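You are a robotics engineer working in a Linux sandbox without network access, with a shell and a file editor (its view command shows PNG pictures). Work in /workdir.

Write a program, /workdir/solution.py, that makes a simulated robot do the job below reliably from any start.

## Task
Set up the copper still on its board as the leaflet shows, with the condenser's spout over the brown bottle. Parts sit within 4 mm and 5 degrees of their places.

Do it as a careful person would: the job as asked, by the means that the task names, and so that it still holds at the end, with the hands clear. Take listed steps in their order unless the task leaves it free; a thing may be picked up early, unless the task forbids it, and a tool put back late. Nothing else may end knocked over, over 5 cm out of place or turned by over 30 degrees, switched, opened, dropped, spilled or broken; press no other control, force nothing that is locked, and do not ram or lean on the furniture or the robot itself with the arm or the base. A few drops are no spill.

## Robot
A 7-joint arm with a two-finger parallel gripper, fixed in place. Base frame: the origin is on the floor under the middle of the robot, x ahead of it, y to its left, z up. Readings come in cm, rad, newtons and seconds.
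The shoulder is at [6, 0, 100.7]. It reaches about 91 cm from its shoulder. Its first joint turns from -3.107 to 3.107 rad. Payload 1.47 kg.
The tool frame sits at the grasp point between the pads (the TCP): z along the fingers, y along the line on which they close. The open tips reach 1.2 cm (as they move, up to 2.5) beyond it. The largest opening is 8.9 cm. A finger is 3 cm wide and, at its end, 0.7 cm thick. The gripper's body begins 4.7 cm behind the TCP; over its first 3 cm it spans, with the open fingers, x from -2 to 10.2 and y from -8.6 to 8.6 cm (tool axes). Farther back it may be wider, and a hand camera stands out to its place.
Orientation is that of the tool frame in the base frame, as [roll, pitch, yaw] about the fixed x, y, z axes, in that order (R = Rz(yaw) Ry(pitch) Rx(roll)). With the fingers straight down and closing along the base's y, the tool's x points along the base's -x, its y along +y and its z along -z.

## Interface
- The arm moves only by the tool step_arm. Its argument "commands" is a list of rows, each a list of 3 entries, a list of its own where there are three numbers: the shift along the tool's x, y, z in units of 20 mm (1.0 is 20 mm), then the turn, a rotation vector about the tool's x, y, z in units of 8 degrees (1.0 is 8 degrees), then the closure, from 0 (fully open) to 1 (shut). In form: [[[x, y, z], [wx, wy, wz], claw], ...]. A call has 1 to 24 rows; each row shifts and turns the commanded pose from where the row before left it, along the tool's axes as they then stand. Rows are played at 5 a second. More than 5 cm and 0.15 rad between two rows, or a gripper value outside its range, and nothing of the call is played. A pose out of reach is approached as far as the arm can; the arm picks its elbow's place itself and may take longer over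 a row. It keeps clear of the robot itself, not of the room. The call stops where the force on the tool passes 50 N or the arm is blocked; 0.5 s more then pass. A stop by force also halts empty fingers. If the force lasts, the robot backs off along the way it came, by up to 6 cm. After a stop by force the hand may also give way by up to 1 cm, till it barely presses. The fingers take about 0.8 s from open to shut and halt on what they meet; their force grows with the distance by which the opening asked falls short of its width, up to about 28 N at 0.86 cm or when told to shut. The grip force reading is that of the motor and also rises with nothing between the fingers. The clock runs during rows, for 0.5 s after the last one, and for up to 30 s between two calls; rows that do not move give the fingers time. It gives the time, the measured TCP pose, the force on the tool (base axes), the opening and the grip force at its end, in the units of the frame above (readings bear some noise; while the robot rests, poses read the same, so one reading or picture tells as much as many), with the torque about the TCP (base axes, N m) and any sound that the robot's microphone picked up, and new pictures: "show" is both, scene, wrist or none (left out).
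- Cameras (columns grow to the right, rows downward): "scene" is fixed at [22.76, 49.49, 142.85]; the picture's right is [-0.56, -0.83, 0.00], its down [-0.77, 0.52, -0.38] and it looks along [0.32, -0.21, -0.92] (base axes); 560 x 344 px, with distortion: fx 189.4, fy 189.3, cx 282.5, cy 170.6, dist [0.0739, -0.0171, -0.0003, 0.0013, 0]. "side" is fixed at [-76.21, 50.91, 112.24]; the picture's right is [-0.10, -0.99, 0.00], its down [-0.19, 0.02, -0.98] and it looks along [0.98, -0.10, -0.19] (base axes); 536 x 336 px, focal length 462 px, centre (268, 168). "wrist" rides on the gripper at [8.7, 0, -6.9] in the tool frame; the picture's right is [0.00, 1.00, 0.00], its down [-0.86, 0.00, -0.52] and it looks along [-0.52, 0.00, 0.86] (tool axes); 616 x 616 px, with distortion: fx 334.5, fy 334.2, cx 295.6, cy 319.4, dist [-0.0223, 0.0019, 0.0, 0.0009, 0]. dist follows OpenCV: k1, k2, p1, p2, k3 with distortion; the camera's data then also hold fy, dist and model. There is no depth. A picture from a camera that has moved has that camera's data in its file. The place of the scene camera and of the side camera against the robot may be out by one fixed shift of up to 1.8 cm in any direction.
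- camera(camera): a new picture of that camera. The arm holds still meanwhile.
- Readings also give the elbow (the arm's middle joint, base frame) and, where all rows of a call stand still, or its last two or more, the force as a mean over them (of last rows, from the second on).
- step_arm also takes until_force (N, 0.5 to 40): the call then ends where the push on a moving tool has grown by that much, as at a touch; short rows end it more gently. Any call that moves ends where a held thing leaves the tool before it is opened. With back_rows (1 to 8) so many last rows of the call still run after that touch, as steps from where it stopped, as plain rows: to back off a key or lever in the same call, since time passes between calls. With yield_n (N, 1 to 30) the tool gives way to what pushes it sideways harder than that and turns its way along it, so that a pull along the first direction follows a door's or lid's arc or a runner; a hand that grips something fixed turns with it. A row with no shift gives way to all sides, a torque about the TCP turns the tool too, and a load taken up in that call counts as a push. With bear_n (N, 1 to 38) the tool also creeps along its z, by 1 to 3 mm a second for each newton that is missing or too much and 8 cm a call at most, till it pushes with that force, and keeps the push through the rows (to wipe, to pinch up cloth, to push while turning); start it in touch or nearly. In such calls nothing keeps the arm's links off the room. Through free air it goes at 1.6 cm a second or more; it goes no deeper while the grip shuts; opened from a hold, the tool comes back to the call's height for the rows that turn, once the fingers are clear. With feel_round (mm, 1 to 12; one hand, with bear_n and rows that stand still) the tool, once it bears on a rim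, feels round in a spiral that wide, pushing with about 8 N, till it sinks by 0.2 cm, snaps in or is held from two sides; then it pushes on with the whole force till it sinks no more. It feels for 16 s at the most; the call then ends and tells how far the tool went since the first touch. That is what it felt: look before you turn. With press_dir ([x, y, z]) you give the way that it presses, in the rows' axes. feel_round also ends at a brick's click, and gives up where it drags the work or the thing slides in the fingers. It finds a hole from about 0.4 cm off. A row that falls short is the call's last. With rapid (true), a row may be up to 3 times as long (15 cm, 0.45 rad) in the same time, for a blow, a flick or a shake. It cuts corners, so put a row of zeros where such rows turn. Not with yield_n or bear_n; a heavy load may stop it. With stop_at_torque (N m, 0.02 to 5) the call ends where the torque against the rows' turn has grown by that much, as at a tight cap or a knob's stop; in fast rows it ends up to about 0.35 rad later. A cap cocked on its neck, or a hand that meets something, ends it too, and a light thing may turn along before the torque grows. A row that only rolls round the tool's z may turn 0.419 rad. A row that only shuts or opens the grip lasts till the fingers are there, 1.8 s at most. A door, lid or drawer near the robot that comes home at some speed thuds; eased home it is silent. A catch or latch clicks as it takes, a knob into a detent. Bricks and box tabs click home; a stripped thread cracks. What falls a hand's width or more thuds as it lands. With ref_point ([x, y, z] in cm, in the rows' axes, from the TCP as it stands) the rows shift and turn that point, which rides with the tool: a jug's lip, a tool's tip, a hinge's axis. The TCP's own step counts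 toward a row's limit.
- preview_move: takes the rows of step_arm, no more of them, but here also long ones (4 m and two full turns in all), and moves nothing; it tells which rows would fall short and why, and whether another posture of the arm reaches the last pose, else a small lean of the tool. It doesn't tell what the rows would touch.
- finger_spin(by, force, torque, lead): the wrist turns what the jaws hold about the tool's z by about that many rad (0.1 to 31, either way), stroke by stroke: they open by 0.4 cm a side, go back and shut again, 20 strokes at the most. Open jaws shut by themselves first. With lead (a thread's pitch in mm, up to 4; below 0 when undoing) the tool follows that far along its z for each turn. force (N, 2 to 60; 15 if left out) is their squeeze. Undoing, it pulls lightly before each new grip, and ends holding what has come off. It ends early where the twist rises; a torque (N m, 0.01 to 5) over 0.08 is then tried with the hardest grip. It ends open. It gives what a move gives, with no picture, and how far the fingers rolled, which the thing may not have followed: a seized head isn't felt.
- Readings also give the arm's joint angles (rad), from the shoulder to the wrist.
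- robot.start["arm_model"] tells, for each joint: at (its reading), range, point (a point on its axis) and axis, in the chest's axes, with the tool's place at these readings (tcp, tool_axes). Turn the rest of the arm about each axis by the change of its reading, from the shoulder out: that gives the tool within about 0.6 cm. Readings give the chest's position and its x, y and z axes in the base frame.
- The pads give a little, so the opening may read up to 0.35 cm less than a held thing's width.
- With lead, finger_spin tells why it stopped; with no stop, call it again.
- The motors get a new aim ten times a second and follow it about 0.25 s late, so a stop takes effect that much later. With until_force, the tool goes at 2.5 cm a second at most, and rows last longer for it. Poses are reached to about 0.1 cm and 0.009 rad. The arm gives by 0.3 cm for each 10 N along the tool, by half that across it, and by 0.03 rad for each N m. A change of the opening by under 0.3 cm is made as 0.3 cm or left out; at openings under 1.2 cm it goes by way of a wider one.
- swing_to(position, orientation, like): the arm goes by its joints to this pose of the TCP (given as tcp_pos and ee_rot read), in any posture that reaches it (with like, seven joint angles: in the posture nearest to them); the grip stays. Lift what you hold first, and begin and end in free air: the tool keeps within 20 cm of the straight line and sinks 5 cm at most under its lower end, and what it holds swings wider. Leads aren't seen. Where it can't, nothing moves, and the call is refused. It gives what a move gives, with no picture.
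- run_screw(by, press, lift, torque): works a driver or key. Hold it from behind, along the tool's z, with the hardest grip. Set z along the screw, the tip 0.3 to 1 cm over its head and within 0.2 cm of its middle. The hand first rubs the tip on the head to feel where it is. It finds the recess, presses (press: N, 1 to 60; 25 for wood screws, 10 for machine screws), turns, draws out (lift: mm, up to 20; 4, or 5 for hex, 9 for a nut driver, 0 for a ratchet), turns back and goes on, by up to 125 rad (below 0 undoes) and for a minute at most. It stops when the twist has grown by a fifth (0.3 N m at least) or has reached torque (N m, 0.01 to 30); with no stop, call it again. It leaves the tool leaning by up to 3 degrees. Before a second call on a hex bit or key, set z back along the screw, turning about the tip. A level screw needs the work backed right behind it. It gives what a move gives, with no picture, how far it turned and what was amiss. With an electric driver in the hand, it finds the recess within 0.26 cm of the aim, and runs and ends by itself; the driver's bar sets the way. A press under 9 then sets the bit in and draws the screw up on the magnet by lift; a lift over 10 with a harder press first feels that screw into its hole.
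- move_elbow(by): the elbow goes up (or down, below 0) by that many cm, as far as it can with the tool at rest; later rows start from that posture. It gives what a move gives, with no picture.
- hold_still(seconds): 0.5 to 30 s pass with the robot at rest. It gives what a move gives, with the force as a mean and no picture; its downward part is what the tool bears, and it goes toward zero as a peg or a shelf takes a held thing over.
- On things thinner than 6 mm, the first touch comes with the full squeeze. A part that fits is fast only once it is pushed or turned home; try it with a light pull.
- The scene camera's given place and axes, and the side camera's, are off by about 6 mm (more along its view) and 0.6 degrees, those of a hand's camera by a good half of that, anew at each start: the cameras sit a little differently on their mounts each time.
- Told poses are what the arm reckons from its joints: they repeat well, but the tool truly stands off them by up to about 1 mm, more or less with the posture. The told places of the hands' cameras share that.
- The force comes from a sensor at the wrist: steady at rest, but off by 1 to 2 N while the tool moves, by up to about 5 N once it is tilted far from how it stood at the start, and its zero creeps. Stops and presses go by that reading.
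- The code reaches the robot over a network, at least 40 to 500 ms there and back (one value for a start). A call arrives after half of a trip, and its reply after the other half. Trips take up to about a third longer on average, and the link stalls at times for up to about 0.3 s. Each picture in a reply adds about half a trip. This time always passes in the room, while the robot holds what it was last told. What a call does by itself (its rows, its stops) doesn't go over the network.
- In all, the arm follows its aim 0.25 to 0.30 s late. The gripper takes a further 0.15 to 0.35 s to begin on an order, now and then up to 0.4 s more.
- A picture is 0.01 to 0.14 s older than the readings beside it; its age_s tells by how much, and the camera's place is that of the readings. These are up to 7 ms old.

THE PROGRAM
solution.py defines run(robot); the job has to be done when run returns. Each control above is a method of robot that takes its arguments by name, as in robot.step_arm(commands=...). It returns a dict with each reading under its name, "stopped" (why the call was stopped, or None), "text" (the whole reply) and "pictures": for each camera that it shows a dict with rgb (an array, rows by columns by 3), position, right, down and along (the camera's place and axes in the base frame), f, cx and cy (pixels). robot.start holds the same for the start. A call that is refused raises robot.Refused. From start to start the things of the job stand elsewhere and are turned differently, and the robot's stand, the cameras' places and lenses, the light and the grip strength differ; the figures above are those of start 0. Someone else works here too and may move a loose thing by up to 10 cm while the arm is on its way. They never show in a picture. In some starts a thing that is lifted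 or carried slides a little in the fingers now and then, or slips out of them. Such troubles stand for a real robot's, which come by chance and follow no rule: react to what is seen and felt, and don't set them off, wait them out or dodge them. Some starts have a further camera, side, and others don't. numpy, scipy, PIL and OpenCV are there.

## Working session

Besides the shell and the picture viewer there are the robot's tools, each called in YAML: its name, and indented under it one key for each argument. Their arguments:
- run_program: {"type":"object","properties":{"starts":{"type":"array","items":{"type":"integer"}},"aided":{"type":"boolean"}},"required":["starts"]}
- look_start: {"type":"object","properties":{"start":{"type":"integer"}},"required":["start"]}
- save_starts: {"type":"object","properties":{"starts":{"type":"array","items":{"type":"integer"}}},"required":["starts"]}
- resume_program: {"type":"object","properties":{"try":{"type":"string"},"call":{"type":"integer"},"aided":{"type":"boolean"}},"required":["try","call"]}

Start 0 reads:
time_s: 0.0
tcp_pos: [8.09, 43.28, 106.96]
ee_rot: [3.14, 0.0, 3.141]
wrist_force: [0.0, 0.0, 0.0]
torque: [0.0, 0.0, 0.0]
grip_width: 8.87
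grip_force: 0.0
joint angles: [1.515, -0.157, 0.007, 1.916, 0.002, 1.381, -1.62]
elbow: [6.0, 0.6, 130.51]
chest position: [-0.02, -0.0, 100.69]
chest axes: [[1.0, -0.0002, 0.0], [0.0002, 1.0, 0.0], [0.0, 0.0, 1.0]]
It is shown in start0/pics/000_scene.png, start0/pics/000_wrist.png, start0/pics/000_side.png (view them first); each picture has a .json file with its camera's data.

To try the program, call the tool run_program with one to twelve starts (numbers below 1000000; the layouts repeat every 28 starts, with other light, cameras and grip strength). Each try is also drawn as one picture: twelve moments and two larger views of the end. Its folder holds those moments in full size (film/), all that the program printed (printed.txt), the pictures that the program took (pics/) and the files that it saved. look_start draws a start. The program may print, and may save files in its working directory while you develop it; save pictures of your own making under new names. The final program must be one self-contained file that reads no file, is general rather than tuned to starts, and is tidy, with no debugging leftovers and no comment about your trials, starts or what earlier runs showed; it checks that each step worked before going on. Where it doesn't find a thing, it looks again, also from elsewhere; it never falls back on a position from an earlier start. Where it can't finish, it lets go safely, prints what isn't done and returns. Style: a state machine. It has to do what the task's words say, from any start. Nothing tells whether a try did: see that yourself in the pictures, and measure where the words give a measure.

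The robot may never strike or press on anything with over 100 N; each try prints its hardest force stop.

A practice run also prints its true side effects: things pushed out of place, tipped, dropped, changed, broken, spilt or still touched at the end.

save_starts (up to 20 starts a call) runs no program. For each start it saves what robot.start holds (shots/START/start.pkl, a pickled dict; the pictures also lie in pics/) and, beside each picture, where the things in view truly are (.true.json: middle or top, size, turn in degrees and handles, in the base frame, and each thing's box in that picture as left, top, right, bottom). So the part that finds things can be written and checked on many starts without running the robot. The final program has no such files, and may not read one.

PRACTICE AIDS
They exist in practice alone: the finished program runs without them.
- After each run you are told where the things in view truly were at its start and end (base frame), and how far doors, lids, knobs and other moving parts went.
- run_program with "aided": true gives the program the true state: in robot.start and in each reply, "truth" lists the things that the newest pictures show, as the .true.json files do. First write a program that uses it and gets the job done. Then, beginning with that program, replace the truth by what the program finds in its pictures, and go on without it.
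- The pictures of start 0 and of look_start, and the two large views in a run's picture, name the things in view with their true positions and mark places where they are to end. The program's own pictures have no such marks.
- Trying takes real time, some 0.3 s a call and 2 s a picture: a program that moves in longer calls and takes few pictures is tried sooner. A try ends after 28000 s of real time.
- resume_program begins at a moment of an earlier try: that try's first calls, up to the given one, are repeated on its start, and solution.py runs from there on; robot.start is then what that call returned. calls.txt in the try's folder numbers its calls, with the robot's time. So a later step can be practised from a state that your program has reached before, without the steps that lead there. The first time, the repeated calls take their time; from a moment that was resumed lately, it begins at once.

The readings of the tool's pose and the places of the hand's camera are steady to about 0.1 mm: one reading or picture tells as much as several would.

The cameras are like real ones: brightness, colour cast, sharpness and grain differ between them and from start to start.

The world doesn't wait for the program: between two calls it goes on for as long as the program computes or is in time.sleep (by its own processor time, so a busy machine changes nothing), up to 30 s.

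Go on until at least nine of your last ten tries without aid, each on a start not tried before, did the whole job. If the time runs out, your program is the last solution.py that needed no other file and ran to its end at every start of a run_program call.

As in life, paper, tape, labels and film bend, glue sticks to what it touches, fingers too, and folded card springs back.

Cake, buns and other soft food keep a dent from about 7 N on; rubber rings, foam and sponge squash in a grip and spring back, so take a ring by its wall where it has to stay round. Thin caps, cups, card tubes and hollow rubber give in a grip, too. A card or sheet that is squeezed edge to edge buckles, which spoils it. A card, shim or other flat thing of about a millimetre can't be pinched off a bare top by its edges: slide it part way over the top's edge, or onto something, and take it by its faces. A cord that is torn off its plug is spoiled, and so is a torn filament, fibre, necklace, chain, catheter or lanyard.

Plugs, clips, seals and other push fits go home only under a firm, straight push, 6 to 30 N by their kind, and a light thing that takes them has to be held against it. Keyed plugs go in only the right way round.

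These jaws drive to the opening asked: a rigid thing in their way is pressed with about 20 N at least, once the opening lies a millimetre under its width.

```bash
cd /workdir; ls -laR . | head -50; cat start0/pics/*.json
```

```text
.:
total 16
drwxr-xr-x  4 agent agent 4096 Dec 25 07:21 .
drwxr-xr-x 22 root  root  4096 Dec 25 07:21 ..
drwxr-xr-x  2 agent agent 4096 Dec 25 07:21 pics
drwxr-xr-x  3 agent agent 4096 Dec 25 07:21 start0

./pics:
total 8
drwxr-xr-x 2 agent agent 4096 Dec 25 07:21 .
drwxr-xr-x 4 agent agent 4096 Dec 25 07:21 ..

./start0:
total 12
drwxr-xr-x 3 agent agent 4096 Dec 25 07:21 .
drwxr-xr-x 4 agent agent 4096 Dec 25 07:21 ..
drwxr-xr-x 2 agent agent 4096 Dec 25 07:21 pics

./start0/pics:
total 1076
drwxr-xr-x 2 agent agent   4096 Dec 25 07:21 .
drwxr-xr-x 3 agent agent   4096 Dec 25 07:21 ..
-rw-r--r-- 1 agent agent    275 Jan  1  1970 000_scene.json
-rw-r--r-- 1 agent agent 276799 Jan  1  1970 000_scene.png
-rw-r--r-- 1 agent agent    194 Jan  1  1970 000_side.json
-rw-r--r-- 1 agent agent 268695 Jan  1  1970 000_side.png
-rw-r--r-- 1 agent agent    267 Jan  1  1970 000_wrist.json
-rw-r--r-- 1 agent agent 528510 Jan  1  1970 000_wrist.png
{"position": [22.76, 49.49, 142.85], "right": [-0.558, -0.8298, 0.0], "down": [-0.7672, 0.5159, -0.3812], "along": [0.3164, -0.2127, -0.9245], "f": 189.4, "cx": 282.5, "cy": 170.6, "fy": 189.3, "dist": [0.0739, -0.0171, -0.0003, 0.0013, 0], "model": "radial", "age_s": 0.031}{"position": [-76.21, 50.91, 112.24], "right": [-0.1, -0.995, 0.0], "down": [-0.1924, 0.0193, -0.9811], "along": [0.9762, -0.0981, -0.1934], "f": 461.6, "cx": 268.0, "cy": 168.0, "age_s": 0.037}{"position": [-0.56, 43.34, 113.91], "right": [0.001, 1.0, 0.0025], "down": [0.8554, -0.0022, 0.5179], "along": [0.5179, 0.0016, -0.8554], "f": 334.5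, "cx": 295.6, "cy": 319.4, "fy": 334.2, "dist": [-0.0223, 0.0019, 0.0, 0.0009, 0], "model": "radial", "age_s": 0.029}
```

View /workdir/start0/pics/000_scene.png

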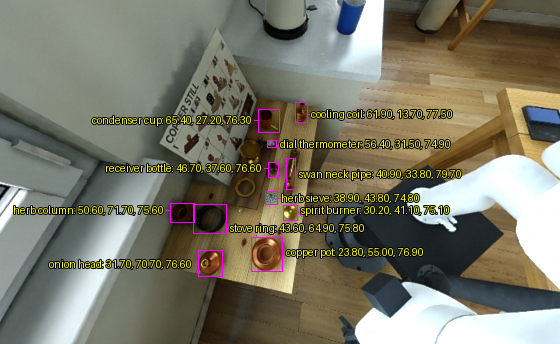

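View /workdir/start0/pics/000_wrist.png

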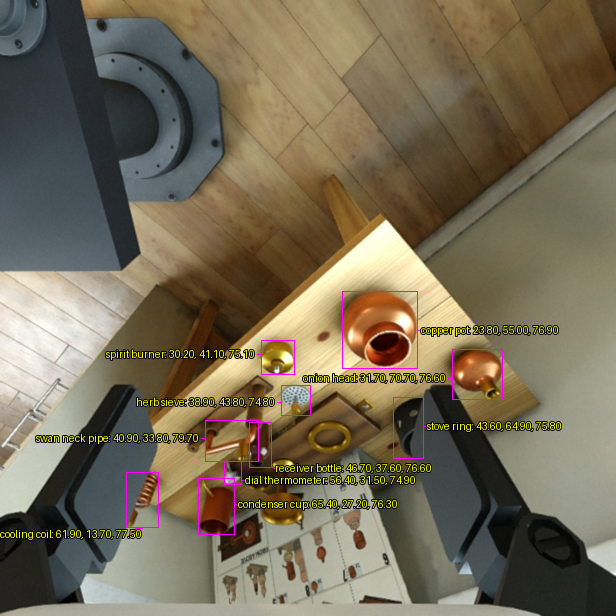

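View /workdir/start0/pics/000_side.png

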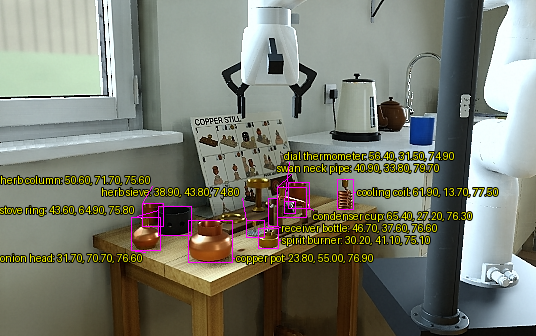

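save_starts:
  starts: [0,1,2,3,4,5,6,7,8,9,10,11,12,13]

```text
shots/0: start.pkl, pics/000_scene.true.json, pics/000_wrist.true.json, pics/000_side.true.json
shots/1: start.pkl, pics/000_scene.true.json, pics/000_wrist.true.json, pics/000_side.true.json
shots/2: start.pkl, pics/000_scene.true.json, pics/000_wrist.true.json, pics/000_side.true.json
shots/3: start.pkl, pics/000_scene.true.json, pics/000_wrist.true.json, pics/000_side.true.json
shots/4: start.pkl, pics/000_scene.true.json, pics/000_wrist.true.json, pics/000_side.true.json
shots/5: start.pkl, pics/000_scene.true.json, pics/000_wrist.true.json, pics/000_side.true.json
shots/6: start.pkl, pics/000_scene.true.json, pics/000_wrist.true.json, pics/000_side.true.json
shots/7: start.pkl, pics/000_scene.true.json, pics/000_wrist.true.json, pics/000_side.true.json
shots/8: start.pkl, pics/000_scene.true.json, pics/000_wrist.true.json, pics/000_side.true.json
shots/9: start.pkl, pics/000_scene.true.json, pics/000_wrist.true.json, pics/000_side.true.json
shots/10: start.pkl, pics/000_scene.true.json, pics/000_wrist.true.json, pics/000_side.true.json
shots/11: start.pkl, pics/000_scene.true.json, pics/000_wrist.true.json, pics/000_side.true.json
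shots/12: start.pkl, pics/000_scene.true.json, pics/000_wrist.true.json, pics/000_side.true.json
shots/13: start.pkl, pics/000_scene.true.json, pics/000_wrist.true.json, pics/000_side.true.json
```

look_start:
  start: 1

```text
time_s: 0.0
tcp_pos: [36.53, 14.09, 104.89]
ee_rot: [-3.14, 0.002, -3.142]
wrist_force: [0.0, 0.0, 0.0]
torque: [0.0, 0.0, 0.0]
grip_width: 8.87
grip_force: 0.0
joint angles: [1.096, -0.576, -0.506, 2.257, -0.272, 1.408, -2.435]
elbow: [2.69, -11.9, 127.81]
chest position: [-0.0, 0.01, 100.71]
chest axes: [[1.0, 0.0, 0.0], [0.0, 1.0, 0.0], [0.0, 0.0, 1.0]]
pictures: runs/002_start1/pics/000_scene.png, runs/002_start1/pics/000_wrist.png, runs/002_start1/pics/000_side.png
```

```bash
cd /workdir; ls -R shots/0 runs; cat shots/0/pics/000_scene.true.json; echo; python3 -c "
import pickle
d=pickle.load(open('shots/0/start.pkl','rb'))
for k,v in d.items():
    if k=='pictures':
        for c,p in v.items(): print(c,{a:(b if a!='rgb' else b.shape) for a,b in p.items()})
    else: print(k,v)
"; nproc; free -g; python3 -V; pip list 2>/dev/null
```

```text
runs:
002_start1

runs/002_start1:
pics

runs/002_start1/pics:
000_scene.json
000_scene.png
000_side.json
000_side.png
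000_wrist.json
000_wrist.png

shots/0:
pics
start.pkl

shots/0/pics:
000_scene.json
000_scene.png
000_scene.true.json
000_side.json
000_side.png
000_side.true.json
000_wrist.json
000_wrist.png
000_wrist.true.json
{"time_s": 0.0, "things": [{"name": "spirit burner", "centre": [30.2, 41.1, 75.1], "size": [4.9, 4.9, 4.3], "yaw": 39.0, "tilt": 0, "foot_top_z": [73.0, 77.3], "box": [283, 205, 297, 220]}, {"name": "stove ring", "centre": [43.6, 64.9, 75.8], "size": [8.6, 8.6, 5.6], "yaw": -58.0, "tilt": 0, "foot_top_z": [73.0, 78.6], "box": [193, 204, 226, 233]}, {"name": "copper pot", "centre": [23.8, 55.0, 76.9], "size": [10.0, 10.0, 7.8], "yaw": -131.0, "tilt": 0, "foot_top_z": [73.0, 80.8], "box": [251, 237, 282, 271]}, {"name": "herb sieve", "centre": [38.9, 43.8, 74.8], "size": [4.8, 4.8, 3.7], "yaw": -133.0, "tilt": 0, "foot_top_z": [73.0, 76.7], "box": [265, 191, 277, 204]}, {"name": "herb column", "centre": [50.6, 71.7, 75.6], "size": [5.7, 5.7, 5.2], "yaw": -47.0, "tilt": 0, "foot_top_z": [73.0, 78.2], "box": [170, 203, 194, 222]}, {"name": "onion head", "centre": [31.7, 70.7, 76.6], "size": [6.9, 6.9, 7.2], "yaw": 73.0, "tilt": 0, "foot_top_z": [73.0, 80.2], "box": [198, 250, 222, 276]}, {"name": "receiver bottle", "centre": [46.7, 37.6, 76.6], "size": [3.7, 3.7, 7.2], "yaw": 144.0, "tilt": 0, "foot_top_z": [73.0, 80.2], "box": [268, 162, 278, 177]}, {"name": "condenser cup", "centre": [65.4, 27.2, 76.3], "size": [9.9, 5.8, 6.6], "yaw": -158.0, "tilt": 0, "foot_top_z": [73.0, 79.6], "box": [258, 109, 279, 132]}, {"name": "cooling coil", "centre": [61.9, 13.7, 77.5], "size": [4.9, 4.9, 9.0], "yaw": 16.0, "tilt": 0, "foot_top_z": [73.0, 82.0], "box": [295, 102, 307, 122]}, {"name": "swan neck pipe", "centre": [40.9, 33.8, 79.7], "size": [12.7, 1.6, 11.8], "yaw": -45.0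, "tilt": 0, "foot_top_z": [73.8, 85.6], "box": [286, 158, 295, 189]}, {"name": "dial thermometer", "centre": [56.4, 31.5, 74.9], "size": [3.0, 3.0, 3.7], "yaw": 130.0, "tilt": 37, "foot_top_z": [72.4, 77.4], "box": [267, 140, 276, 147]}]}
stopped None
text time_s: 0.0
tcp_pos: [8.09, 43.28, 106.96]
ee_rot: [3.14, 0.0, 3.141]
wrist_force: [0.0, 0.0, 0.0]
torque: [0.0, 0.0, 0.0]
grip_width: 8.87
grip_force: 0.0
joint angles: [1.515, -0.157, 0.007, 1.916, 0.002, 1.381, -1.62]
elbow: [6.0, 0.6, 130.51]
chest position: [-0.02, -0.0, 100.69]
chest axes: [[1.0, -0.0002, 0.0], [0.0002, 1.0, 0.0], [0.0, 0.0, 1.0]]
time_s 0.0
tcp_pos [8.09, 43.28, 106.96]
ee_rot [3.14, 0.0, 3.141]
wrist_force [0.0, 0.0, 0.0]
torque [0.0, 0.0, 0.0]
grip_width 8.87
grip_force 0.0
joint angles [1.515, -0.157, 0.007, 1.916, 0.002, 1.381, -1.62]
elbow [6.0, 0.6, 130.51]
chest position [-0.02, -0.0, 100.69]
chest axes [[1.0, -0.0002, 0.0], [0.0002, 1.0, 0.0], [0.0, 0.0, 1.0]]
scene {'position': array([ 22.76,  49.49, 142.85]), 'right': array([-0.558 , -0.8298,  0.    ]), 'down': array([-0.7672,  0.5159, -0.3812]), 'along': array([ 0.3164, -0.2127, -0.9245]), 'f': 189.4, 'cx': 282.5, 'cy': 170.6, 'fy': 189.3, 'dist': array([ 0.0739, -0.0171, -0.0003,  0.0013,  0.    ]), 'model': 'radial', 'age_s': 0.031, 'rgb': (344, 560, 3)}
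wrist {'position': array([ -0.56,  43.34, 113.91]), 'right': array([0.001 , 1.    , 0.0025]), 'down': array([ 0.8554, -0.0022,  0.5179]), 'along': array([ 0.5179,  0.0016, -0.8554]), 'f': 334.5, 'cx': 295.6, 'cy': 319.4, 'fy': 334.2, 'dist': array([-0.0223,  0.0019,  0.    ,  0.0009,  0.    ]), 'model': 'radial', 'age_s': 0.029, 'rgb': (616, 616, 3)}
side {'position': array([-76.21,  50.91, 112.24]), 'right': array([-0.1  , -0.995,  0.   ]), 'down': array([-0.1924,  0.0193, -0.9811]), 'along': array([ 0.9762, -0.0981, -0.1934]), 'f': 461.6, 'cx': 268.0, 'cy': 168.0, 'age_s': 0.037, 'rgb': (336, 536, 3)}
arm_model {'at': [1.51442, -0.15673, 0.00768, 1.91707, 0.00087, 1.38021, -1.61967], 'range': [[-3.05433, 3.05433], [-2.02458, 2.05949], [-3.05433, 3.05433], [-0.05236, 3.15905], [-3.05433, 3.05433], [-1.65806, 3.10669], [-3.05433, 3.05433]], 'point': [[6.0, 0.0, 0.0], [6.0, 0.0, 0.0], [5.74, -4.57, 28.94], [5.99, 0.61, 29.76], [7.7, 35.67, 30.92], [7.7, 35.67, 30.92], [8.08, 43.27, 21.23]], 'axis': [[0.0, 0.0, 1.0], [-0.9984, 0.0564, 0.0], [-0.0088, -0.1559, 0.9877], [-0.9988, 0.0488, -0.0012], [0.0481, 0.9809, -0.1883], [-0.9988, 0.0489, -0.0003], [0.0004, 0.0011, -1.0]], 'slides': [False, False, False, False, False, False, False], 'tcp': [8.09, 43.28, 6.25], 'tool_axes': [[-1.0, 0.0, -0.0004], [0.0, 1.0, 0.0011], [0.0004, 0.0011, -1.0]]}
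2
               total        used        free      shared  buff/cache   available
Mem:               3           0           3           0           0           3
Swap:              0           0           0
Python 3.13.15
```

View /workdir/runs/002_start1/pics/000_scene.png

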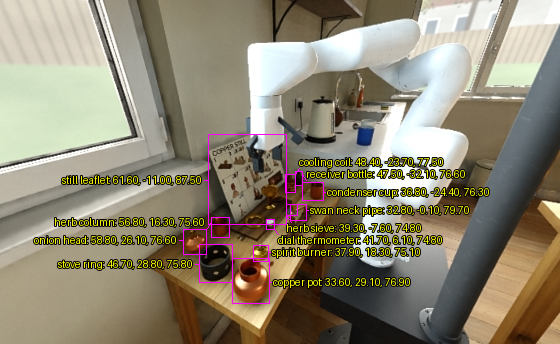

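View /workdir/runs/002_start1/pics/000_wrist.png

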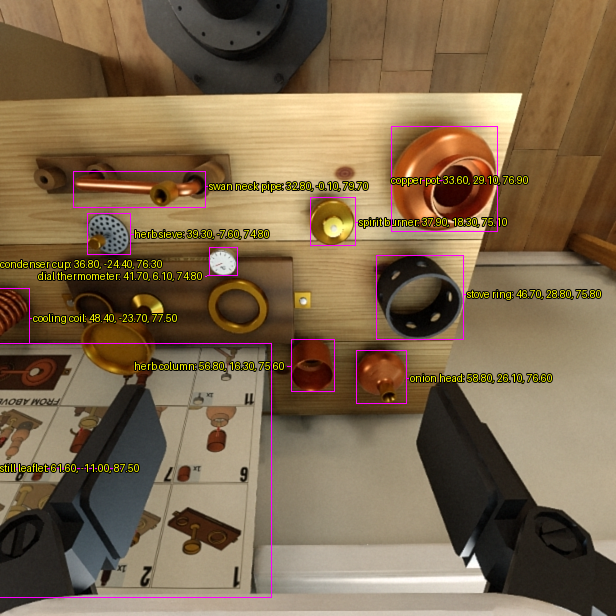

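View /workdir/runs/002_start1/pics/000_side.png

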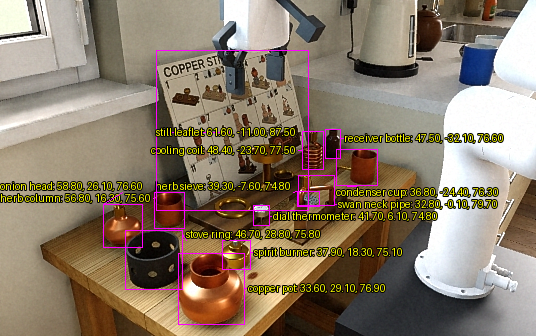

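save_starts:
  starts: [14,15,16,17,18,19,20,21,22,23,24,25,26,27]

```text
shots/14: start.pkl, pics/000_scene.true.json, pics/000_wrist.true.json, pics/000_side.true.json
shots/15: start.pkl, pics/000_scene.true.json, pics/000_wrist.true.json, pics/000_side.true.json
shots/16: start.pkl, pics/000_scene.true.json, pics/000_wrist.true.json, pics/000_side.true.json
shots/17: start.pkl, pics/000_scene.true.json, pics/000_wrist.true.json, pics/000_side.true.json
shots/18: start.pkl, pics/000_scene.true.json, pics/000_wrist.true.json, pics/000_side.true.json
shots/19: start.pkl, pics/000_scene.true.json, pics/000_wrist.true.json, pics/000_side.true.json
shots/20: start.pkl, pics/000_scene.true.json, pics/000_wrist.true.json, pics/000_side.true.json
shots/21: start.pkl, pics/000_scene.true.json, pics/000_wrist.true.json, pics/000_side.true.json
shots/22: start.pkl, pics/000_scene.true.json, pics/000_wrist.true.json, pics/000_side.true.json
shots/23: start.pkl, pics/000_scene.true.json, pics/000_wrist.true.json, pics/000_side.true.json
shots/24: start.pkl, pics/000_scene.true.json, pics/000_wrist.true.json, pics/000_side.true.json
shots/25: start.pkl, pics/000_scene.true.json, pics/000_wrist.true.json, pics/000_side.true.json
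shots/26: start.pkl, pics/000_scene.true.json, pics/000_wrist.true.json, pics/000_side.true.json
shots/27: start.pkl, pics/000_scene.true.json, pics/000_wrist.true.json, pics/000_side.true.json
```

```bash
cd /workdir; mkdir -p tools view; cat > tools/summ.py <<'E'
import pickle,json,glob,numpy as np
for s in range(28):
    d=pickle.load(open(f'shots/{s}/start.pkl','rb'))
    T={}
    for f in glob.glob(f'shots/{s}/pics/*.true.json'):
        for t in json.load(open(f))['things']: T[t['name']]=t
    print('==',s,d['tcp_pos'],d['ee_rot'],list(d['pictures']),d['chest position'],d['joint angles'])
    for c,p in d['pictures'].items(): print('   ',c,p['position'],p['rgb'].shape,p['f'])
    for n in sorted(T):
        t=T[n]; print('     ',n,t.get('centre'),t['size'],t['yaw'],t['tilt'],t.get('foot_top_z'),{k:v for k,v in t.items() if k not in('name','centre','size','yaw','tilt','foot_top_z','box')})
E
python3 tools/summ.py | head -120
```

```text
== 0 [8.09, 43.28, 106.96] [3.14, 0.0, 3.141] ['scene', 'wrist', 'side'] [-0.02, -0.0, 100.69] [1.515, -0.157, 0.007, 1.916, 0.002, 1.381, -1.62]
    scene [ 22.76  49.49 142.85] (344, 560, 3) 189.4
    wrist [ -0.56  43.34 113.91] (616, 616, 3) 334.5
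    side [-76.21  50.91 112.24] (336, 536, 3) 461.6
      condenser cup [65.4, 27.2, 76.3] [9.9, 5.8, 6.6] -158.0 0 [73.0, 79.6] {}
      cooling coil [61.9, 13.7, 77.5] [4.9, 4.9, 9.0] 16.0 0 [73.0, 82.0] {}
      copper pot [23.8, 55.0, 76.9] [10.0, 10.0, 7.8] -131.0 0 [73.0, 80.8] {}
      dial thermometer [56.4, 31.5, 74.9] [3.0, 3.0, 3.7] 130.0 37 [72.4, 77.4] {}
      herb column [50.6, 71.7, 75.6] [5.7, 5.7, 5.2] -47.0 0 [73.0, 78.2] {}
      herb sieve [38.9, 43.8, 74.8] [4.8, 4.8, 3.7] -133.0 0 [73.0, 76.7] {}
      onion head [31.7, 70.7, 76.6] [6.9, 6.9, 7.2] 73.0 0 [73.0, 80.2] {}
      receiver bottle [46.7, 37.6, 76.6] [3.7, 3.7, 7.2] 144.0 0 [73.0, 80.2] {}
      spirit burner [30.2, 41.1, 75.1] [4.9, 4.9, 4.3] 39.0 0 [73.0, 77.3] {}
      stove ring [43.6, 64.9, 75.8] [8.6, 8.6, 5.6] -58.0 0 [73.0, 78.6] {}
      swan neck pipe [40.9, 33.8, 79.7] [12.7, 1.6, 11.8] -45.0 0 [73.8, 85.6] {}
== 1 [36.53, 14.09, 104.89] [-3.14, 0.002, -3.142] ['scene', 'wrist', 'side'] [-0.0, 0.01, 100.71] [1.096, -0.576, -0.506, 2.257, -0.272, 1.408, -2.435]
    scene [  6.04  63.08 128.09] (344, 560, 3) 216.0
    wrist [ 27.82  14.06 111.87] (616, 616, 3) 334.5
    side [ -5.66  69.41 122.4 ] (336, 536, 3) 461.6
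      condenser cup [36.8, -24.4, 76.3] [9.9, 5.8, 6.6] 0.0 0 [73.0, 79.6] {}
      cooling coil [48.4, -23.7, 77.5] [4.9, 4.9, 9.0] 63.0 0 [73.0, 82.0] {}
      copper pot [33.6, 29.1, 76.9] [10.0, 10.0, 7.8] -97.0 0 [73.0, 80.8] {}
      dial thermometer [41.7, 6.1, 74.8] [3.0, 3.0, 3.7] 92.0 0 [73.0, 76.7] {}
      herb column [56.8, 16.3, 75.6] [5.7, 5.7, 5.2] 151.0 0 [73.0, 78.2] {}
      herb sieve [39.3, -7.6, 74.8] [4.8, 4.8, 3.7] 48.0 0 [73.0, 76.7] {}
      onion head [58.8, 26.1, 76.6] [6.9, 6.9, 7.2] -102.0 0 [73.0, 80.2] {}
      receiver bottle [47.5, -32.1, 76.6] [3.7, 3.7, 7.2] 1.0 0 [73.0, 80.2] {}
      spirit burner [37.9, 18.3, 75.1] [4.9, 4.9, 4.3] 3.0 0 [73.0, 77.3] {}
      still leaflet [61.6, -11.0, 87.5] [42.0, 13.6, 29.0] -90.0 0 [73.0, 102.0] {}
      stove ring [46.7, 28.8, 75.8] [8.6, 8.6, 5.6] 91.0 0 [73.0, 78.6] {}
      swan neck pipe [32.8, -0.1, 79.7] [12.7, 1.6, 11.8] -90.0 0 [73.8, 85.6] {}
== 2 [30.49, 31.85, 104.91] [3.141, 0.0, 3.14] ['scene', 'wrist', 'side'] [-0.0, 0.03, 100.69] [0.901, -0.262, 0.012, 2.077, 0.003, 1.326, -2.229]
    scene [  6.82  64.77 127.53] (344, 560, 3) 179.1
    wrist [ 21.9   31.88 111.87] (616, 616, 3) 334.5
    side [ 61.96 -39.73 129.73] (336, 536, 3) 461.6
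      condenser cup [47.8, 25.3, 76.3] [9.9, 5.8, 6.6] 57.0 0 [73.0, 79.6] {}
      cooling coil [61.2, 24.1, 77.5] [4.9, 4.9, 9.0] -51.0 0 [73.0, 82.0] {}
      copper pot [10.3, 51.4, 76.9] [10.0, 10.0, 7.8] -46.0 0 [73.0, 80.8] {}
      dial thermometer [32.1, 21.7, 74.8] [3.0, 3.0, 3.7] 13.0 0 [73.0, 76.7] {}
      herb column [37.4, 63.2, 75.6] [5.7, 5.7, 5.2] 118.0 0 [73.0, 78.2] {}
      herb sieve [33.2, 36.4, 74.8] [4.8, 4.8, 3.7] 57.0 0 [73.0, 76.7] {}
      onion head [28.3, 71.9, 76.6] [6.9, 6.9, 7.2] 166.0 0 [73.0, 80.2] {}
      receiver bottle [43.2, 15.2, 76.6] [3.7, 3.7, 7.2] -107.0 0 [73.0, 80.2] {}
      spirit burner [20.3, 43.7, 75.1] [4.9, 4.9, 4.3] -63.0 0 [73.0, 77.3] {}
      still leaflet [57.1, 44.0, 87.5] [42.0, 13.6, 29.0] -45.0 0 [73.0, 102.0] {}
      stove ring [22.7, 57.1, 75.8] [8.6, 8.6, 5.6] -32.0 0 [73.0, 78.6] {}
      swan neck pipe [30.3, 30.2, 79.7] [12.7, 1.6, 11.8] -45.0 0 [73.8, 85.6] {}
== 3 [38.7, -6.42, 107.04] [3.14, -0.002, 3.142] ['scene', 'wrist', 'side'] [0.01, 0.0, 100.71] [1.117, -0.92, -0.812, 2.157, -0.618, 1.691, -2.679]
    scene [ 23.63  49.56 143.37] (344, 560, 3) 198.7
    wrist [ 30.    -6.46 113.99] (616, 616, 3) 334.5
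    side [ -6.69  68.46 128.35] (336, 536, 3) 420.9
      condenser cup [41.3, -8.7, 76.3] [9.9, 5.8, 6.6] 70.0 0 [73.0, 79.6] {}
      cooling coil [53.2, -18.4, 77.5] [4.9, 4.9, 9.0] 41.0 0 [73.0, 82.0] {}
      copper pot [36.3, 34.8, 76.9] [10.0, 10.0, 7.8] 16.0 0 [73.0, 80.8] {}
      dial thermometer [56.8, -10.0, 74.5] [3.0, 3.0, 3.7] -118.0 92 [72.7, 76.3] {}
      herb column [65.1, 19.0, 75.6] [5.7, 5.7, 5.2] -160.0 0 [73.0, 78.2] {}
      herb sieve [45.4, 23.4, 74.8] [4.8, 4.8, 3.7] -48.0 0 [73.0, 76.7] {}
      onion head [61.5, 31.8, 76.6] [6.9, 6.9, 7.2] -124.0 0 [73.0, 80.2] {}
      receiver bottle [37.9, -28.3, 76.6] [3.7, 3.7, 7.2] 149.0 0 [73.0, 80.2] {}
      spirit burner [37.5, 16.6, 75.1] [4.9, 4.9, 4.3] 176.0 0 [73.0, 77.3] {}
      still leaflet [67.7, -8.0, 87.5] [42.0, 13.6, 29.0] -90.0 0 [73.0, 102.0] {}
      stove ring [49.6, 33.7, 75.8] [8.6, 8.6, 5.6] -84.0 0 [73.0, 78.6] {}
      swan neck pipe [37.8, 4.9, 79.7] [12.7, 1.6, 11.8] -90.0 0 [73.8, 85.6] {}
== 4 [39.59, 14.98, 105.68] [3.138, -0.003, 3.138] ['scene', 'wrist', 'side'] [-0.01, 0.0, 100.71] [1.264, -0.508, -0.665, 2.145, -0.304, 1.417, -2.426]
    scene [ 22.4   64.2  142.85] (344, 560, 3) 179.1
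    wrist [ 30.92  15.04 112.63] (616, 616, 3) 334.5
    side [-51.61  48.95 124.2 ] (336, 536, 3) 445.1
      condenser cup [44.3, 13.8, 76.3] [9.9, 5.8, 6.6] -74.0 0 [73.0, 79.6] {}
      cooling coil [49.2, 27.1, 77.5] [4.9, 4.9, 9.0] -139.0 0 [73.0, 82.0] {}
      copper pot [5.8, 52.3, 76.9] [10.0, 10.0, 7.8] 40.0 0 [73.0, 80.8] {}
      dial thermometer [30.9, 15.9, 74.8] [3.0, 3.0, 3.7] -105.0 0 [73.0, 76.7] {}
      herb column [31.6, 63.5, 75.6] [5.7, 5.7, 5.2] 67.0 0 [73.0, 78.2] {}
      herb sieve [15.2, 42.5, 74.8] [4.8, 4.8, 3.7] -82.0 0 [73.0, 76.7] {}
      kettle [75.9, -3.8, 102.4] [21.9, 15.6, 19.6] -45.0 0 [92.6, 112.2] {'handles': [[82.5, -10.4, 103.9]]}
      kettle base [73.7, -1.6, 92.1] [17.9, 17.9, 2.3] -45.0 0 [91.0, 93.3] {}Traceback (most recent call last):
  File "/workdir/tools/summ.py", line 10, in <module>
    t=T[n]; print('     ',n,t.get('centre'),t['size'],t['yaw'],t['tilt'],t.get('foot_top_z'),{k:v for k,v in t.items() if k not in('name','centre','size','yaw','tilt','foot_top_z','box')})
                                            ~^^^^^^^^
KeyError: 'size'
```

```bash
cd /workdir; cat > tools/summ.py <<'E'
import pickle,json,glob,numpy as np
names=set()
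for s in range(28):
    d=pickle.load(open(f'shots/{s}/start.pkl','rb'))
    T={}
    for f in glob.glob(f'shots/{s}/pics/*.true.json'):
        for t in json.load(open(f))['things']: T[t['name']]=t
    names|=set(T)
    th=T.get('dial thermometer',{})
    p=T.get('swan neck pipe',{})
    print(s,d['tcp_pos'],[ (c[:2],p_['rgb'].shape[:2],p_['position'].round().tolist()) for c,p_ in d['pictures'].items() if c!='wrist'],'pipe',p.get('centre'),p.get('yaw'),'th',th.get('tilt'),th.get('foot_top_z'),'leaf',T.get('still leaflet',{}).get('centre'), len(T), [(n,t['tilt']) for n,t in T.items() if t.get('tilt') and n!='dial thermometer'])
print(names)
E
python3 tools/summ.py; cat shots/4/pics/*.true.json | python3 -c "
import sys,re
s=sys.stdin.read()
for m in re.finditer(r'\{\"name\"[^}]*\}',s):
    if 'centre' not in m.group(0) or 'size' not in m.group(0): print(m.group(0))
"
python3 - <<'E'
import cv2,numpy as np
for cam in ['wrist','scene']:
  for k in range(2):
    ims=[cv2.imread(f'/workdir/shots/{s}/pics/000_{cam}.png') for s in range(14*k,14*k+14)]
    if cam=='wrist':
        ims=[cv2.resize(i,(400,400),interpolation=cv2.INTER_AREA) for i in ims]; ims.append(ims[0]*0); n=5
    else:
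        ims+= [ims[0]*0]*2; n=4; ims=[cv2.resize(i,(500,307),interpolation=cv2.INTER_AREA) for i in ims]
    for j,i in enumerate(ims): cv2.putText(i,str(14*k+j),(5,25),0,0.8,(0,255,255),2)
    cv2.imwrite(f'/workdir/view/{cam}{k}.jpg',np.vstack([np.hstack(ims[r:r+n]) for r in range(0,len(ims),n)]))
E
```

```text
0 [8.09, 43.28, 106.96] [('sc', (344, 560), [23.0, 49.0, 143.0]), ('si', (336, 536), [-76.0, 51.0, 112.0])] pipe [40.9, 33.8, 79.7] -45.0 th 37 [72.4, 77.4] leaf None 11 []
1 [36.53, 14.09, 104.89] [('sc', (344, 560), [6.0, 63.0, 128.0]), ('si', (336, 536), [-6.0, 69.0, 122.0])] pipe [32.8, -0.1, 79.7] -90.0 th 0 [73.0, 76.7] leaf [61.6, -11.0, 87.5] 12 []
2 [30.49, 31.85, 104.91] [('sc', (344, 560), [7.0, 65.0, 128.0]), ('si', (336, 536), [62.0, -40.0, 130.0])] pipe [30.3, 30.2, 79.7] -45.0 th 0 [73.0, 76.7] leaf [57.1, 44.0, 87.5] 12 []
3 [38.7, -6.42, 107.04] [('sc', (344, 560), [24.0, 50.0, 143.0]), ('si', (336, 536), [-7.0, 68.0, 128.0])] pipe [37.8, 4.9, 79.7] -90.0 th 92 [72.7, 76.3] leaf [67.7, -8.0, 87.5] 12 []
4 [39.59, 14.98, 105.68] [('sc', (344, 560), [22.0, 64.0, 143.0]), ('si', (336, 536), [-52.0, 49.0, 124.0])] pipe [23.2, 30.2, 79.7] -45.0 th 0 [73.0, 76.7] leaf [52.1, 42.9, 87.5] 16 []
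5 [37.46, 13.97, 106.48] [('sc', (344, 560), [23.0, 49.0, 143.0]), ('si', (336, 536), [51.0, -43.0, 126.0])] pipe [37.4, 30.2, 79.7] -45.0 th 0 [73.0, 76.7] leaf None 11 []
6 [40.56, 7.55, 106.73] [('sc', (344, 560), [23.0, 64.0, 127.0]), ('si', (336, 536), [-40.0, 58.0, 125.0])] pipe [37.4, 37.3, 79.7] -45.0 th 0 [73.0, 76.7] leaf None 12 []
7 [53.26, -4.05, 104.1] [('sc', (344, 560), [23.0, 64.0, 127.0]), ('si', (336, 536), [-41.0, 53.0, 121.0])] pipe [37.4, 23.1, 79.7] -45.0 th 0 [73.0, 76.7] leaf None 16 []
8 [40.66, -1.02, 108.24] [('sc', (344, 560), [7.0, 64.0, 143.0]), ('si', (336, 536), [-47.0, 41.0, 111.0])] pipe [33.8, 19.6, 79.7] -45.0 th 0 [73.0, 76.7] leaf None 12 []
9 [37.83, 26.64, 111.19] [('sc', (344, 560), [6.0, 49.0, 143.0]), ('si', (336, 536), [-83.0, 57.0, 131.0])] pipe [26.8, 26.7, 79.7] -45.0 th 0 [73.0, 76.7] leaf [57.2, 38.2, 87.5] 12 []
10 [24.9, 46.96, 111.25] [('sc', (344, 560), [6.0, 50.0, 127.0]), ('si', (336, 536), [-55.0, 53.0, 127.0])] pipe [19.7, 33.8, 79.7] -45.0 th 0 [73.0, 76.7] leaf [48.1, 46.4, 87.5] 12 []
11 [21.5, 34.13, 107.97] [('sc', (344, 560), [6.0, 64.0, 127.0]), ('si', (336, 536), [-50.0, 57.0, 121.0])] pipe [26.8, 33.8, 79.7] -45.0 th 0 [73.0, 76.7] leaf [57.0, 45.7, 87.5] 12 []
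12 [19.89, 30.65, 111.81] [('sc', (344, 560), [6.0, 64.0, 143.0]), ('si', (336, 536), [-44.0, 33.0, 125.0])] pipe [33.8, 19.6, 79.7] -45.0 th 0 [73.0, 76.7] leaf None 11 []
13 [30.35, -38.27, 104.53] [('sc', (344, 560), [41.0, 48.0, 128.0]), ('si', (336, 536), [-7.0, 94.0, 142.0])] pipe [32.8, -10.1, 79.7] -90.0 th 0 [73.0, 76.7] leaf None 16 []
14 [11.45, 49.45, 103.73] [('sc', (344, 560), [40.0, 50.0, 143.0]), ('si', (336, 536), [-59.0, 46.0, 113.0])] pipe [23.2, 37.3, 79.7] -45.0 th 0 [73.0, 76.7] leaf None 11 []
15 [36.35, 16.34, 107.84] [('sc', (344, 560), [6.0, 49.0, 143.0]), ('si', (336, 536), [8.0, 82.0, 116.0])] pipe [32.8, -0.1, 79.7] -90.0 th 0 [73.0, 76.7] leaf None 11 []
16 [41.82, 33.25, 104.52] [('sc', (344, 560), [40.0, 64.0, 127.0]), ('si', (336, 536), [-79.0, 60.0, 115.0])] pipe [37.4, 30.2, 79.7] -45.0 th 0 [73.0, 76.7] leaf [67.6, 42.2, 87.5] 12 []
17 [27.5, 34.73, 103.25] [('sc', (344, 560), [7.0, 65.0, 127.0]), ('si', (336, 536), [-48.0, 63.0, 127.0])] pipe [30.3, 37.3, 79.7] -45.0 th 0 [73.0, 76.7] leaf [60.6, 49.2, 87.5] 12 []
18 [39.55, 23.93, 106.13] [('sc', (344, 560), [40.0, 63.0, 128.0]), ('si', (336, 536), [-1.0, 78.0, 107.0])] pipe [47.8, 9.9, 79.7] -90.0 th 0 [73.0, 76.7] leaf None 11 []
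19 [7.56, 36.39, 107.37] [('sc', (344, 560), [22.0, 64.0, 127.0]), ('si', (336, 536), [-30.0, 67.0, 122.0])] pipe [40.9, 26.7, 79.7] -45.0 th 0 [73.0, 76.7] leaf None 11 []
20 [41.67, 29.2, 104.58] [('sc', (344, 560), [6.0, 49.0, 127.0]), ('si', (336, 536), [-55.0, 63.0, 128.0])] pipe [23.2, 30.2, 79.7] -45.0 th 37 [72.1, 77.7] leaf [53.4, 42.2, 87.5] 12 []
21 [44.86, 11.44, 101.74] [('sc', (344, 560), [6.0, 64.0, 143.0]), ('si', (336, 536), [-43.0, 80.0, 116.0])] pipe [30.3, 37.3, 79.7] -45.0 th 0 [73.0, 76.7] leaf None 16 []
22 [40.53, 13.15, 102.16] [('sc', (344, 560), [6.0, -48.0, 128.0]), ('si', (336, 536), [-7.0, 56.0, 109.0])] pipe [42.8, -5.1, 79.7] -90.0 th 0 [73.0, 76.7] leaf None 11 []
23 [37.17, 12.41, 108.09] [('sc', (344, 560), [23.0, 64.0, 143.0]), ('si', (336, 536), [-85.0, 44.0, 139.0])] pipe [23.2, 37.3, 79.7] -45.0 th 0 [73.0, 76.7] leaf None 16 []
24 [-2.27, 45.07, 107.85] [('sc', (344, 560), [5.0, 64.0, 127.0]), ('si', (336, 536), [-58.0, 46.0, 118.0])] pipe [23.2, 30.2, 79.7] -45.0 th 0 [73.0, 76.7] leaf None 11 []
25 [42.4, 32.45, 102.94] [('sc', (344, 560), [40.0, 64.0, 127.0]), ('si', (336, 536), [-72.0, 51.0, 130.0])] pipe [40.9, 33.8, 79.7] -45.0 th 0 [73.0, 76.7] leaf [70.8, 45.3, 87.5] 12 []
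26 [44.39, 13.31, 102.77] [('sc', (344, 560), [40.0, 49.0, 143.0]), ('si', (336, 536), [-86.0, 35.0, 117.0])] pipe [30.3, 30.2, 79.7] -45.0 th 0 [73.0, 76.7] leaf [60.6, 42.2, 87.5] 16 []
27 [43.78, 19.76, 105.8] [('sc', (344, 560), [6.0, 50.0, 143.0]), ('si', (336, 536), [-6.0, 66.0, 119.0])] pipe [37.8, 4.9, 79.7] -90.0 th 0 [73.0, 76.7] leaf [67.7, -8.0, 87.5] 12 []
{'stove ring', 'kettle base', 'herb column', 'herb sieve', 'kettle', 'mug', 'spirit burner', 'kettle switch', 'cooling coil', 'condenser cup', 'onion head', 'kettle lid', 'receiver bottle', 'copper pot', 'dial thermometer', 'swan neck pipe', 'still leaflet'}
{"name": "kettle lid", "centre": [74.0, -1.8, 112.5], "handles": [[72.8, -0.7, 114.8]], "moves": "turns", "axis": [0.71, 0.71, 0.0], "pivot": [78.0, -5.9, 112.5], "now": -0.0, "shut_open": [0.0, 82.0]}
{"name": "kettle lid", "centre": [74.0, -1.8, 112.5], "handles": [[72.8, -0.7, 114.8]], "moves": "turns", "axis": [0.71, 0.71, 0.0], "pivot": [78.0, -5.9, 112.5], "now": -0.0, "shut_open": [0.0, 82.0], "box": [430, 10, 438, 15]}
{"name": "kettle lid", "centre": [74.0, -1.8, 112.5], "handles": [[72.8, -0.7, 114.8]], "moves": "turns", "axis": [0.71, 0.71, 0.0], "pivot": [78.0, -5.9, 112.5], "now": -0.0, "shut_open": [0.0, 82.0]}
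```

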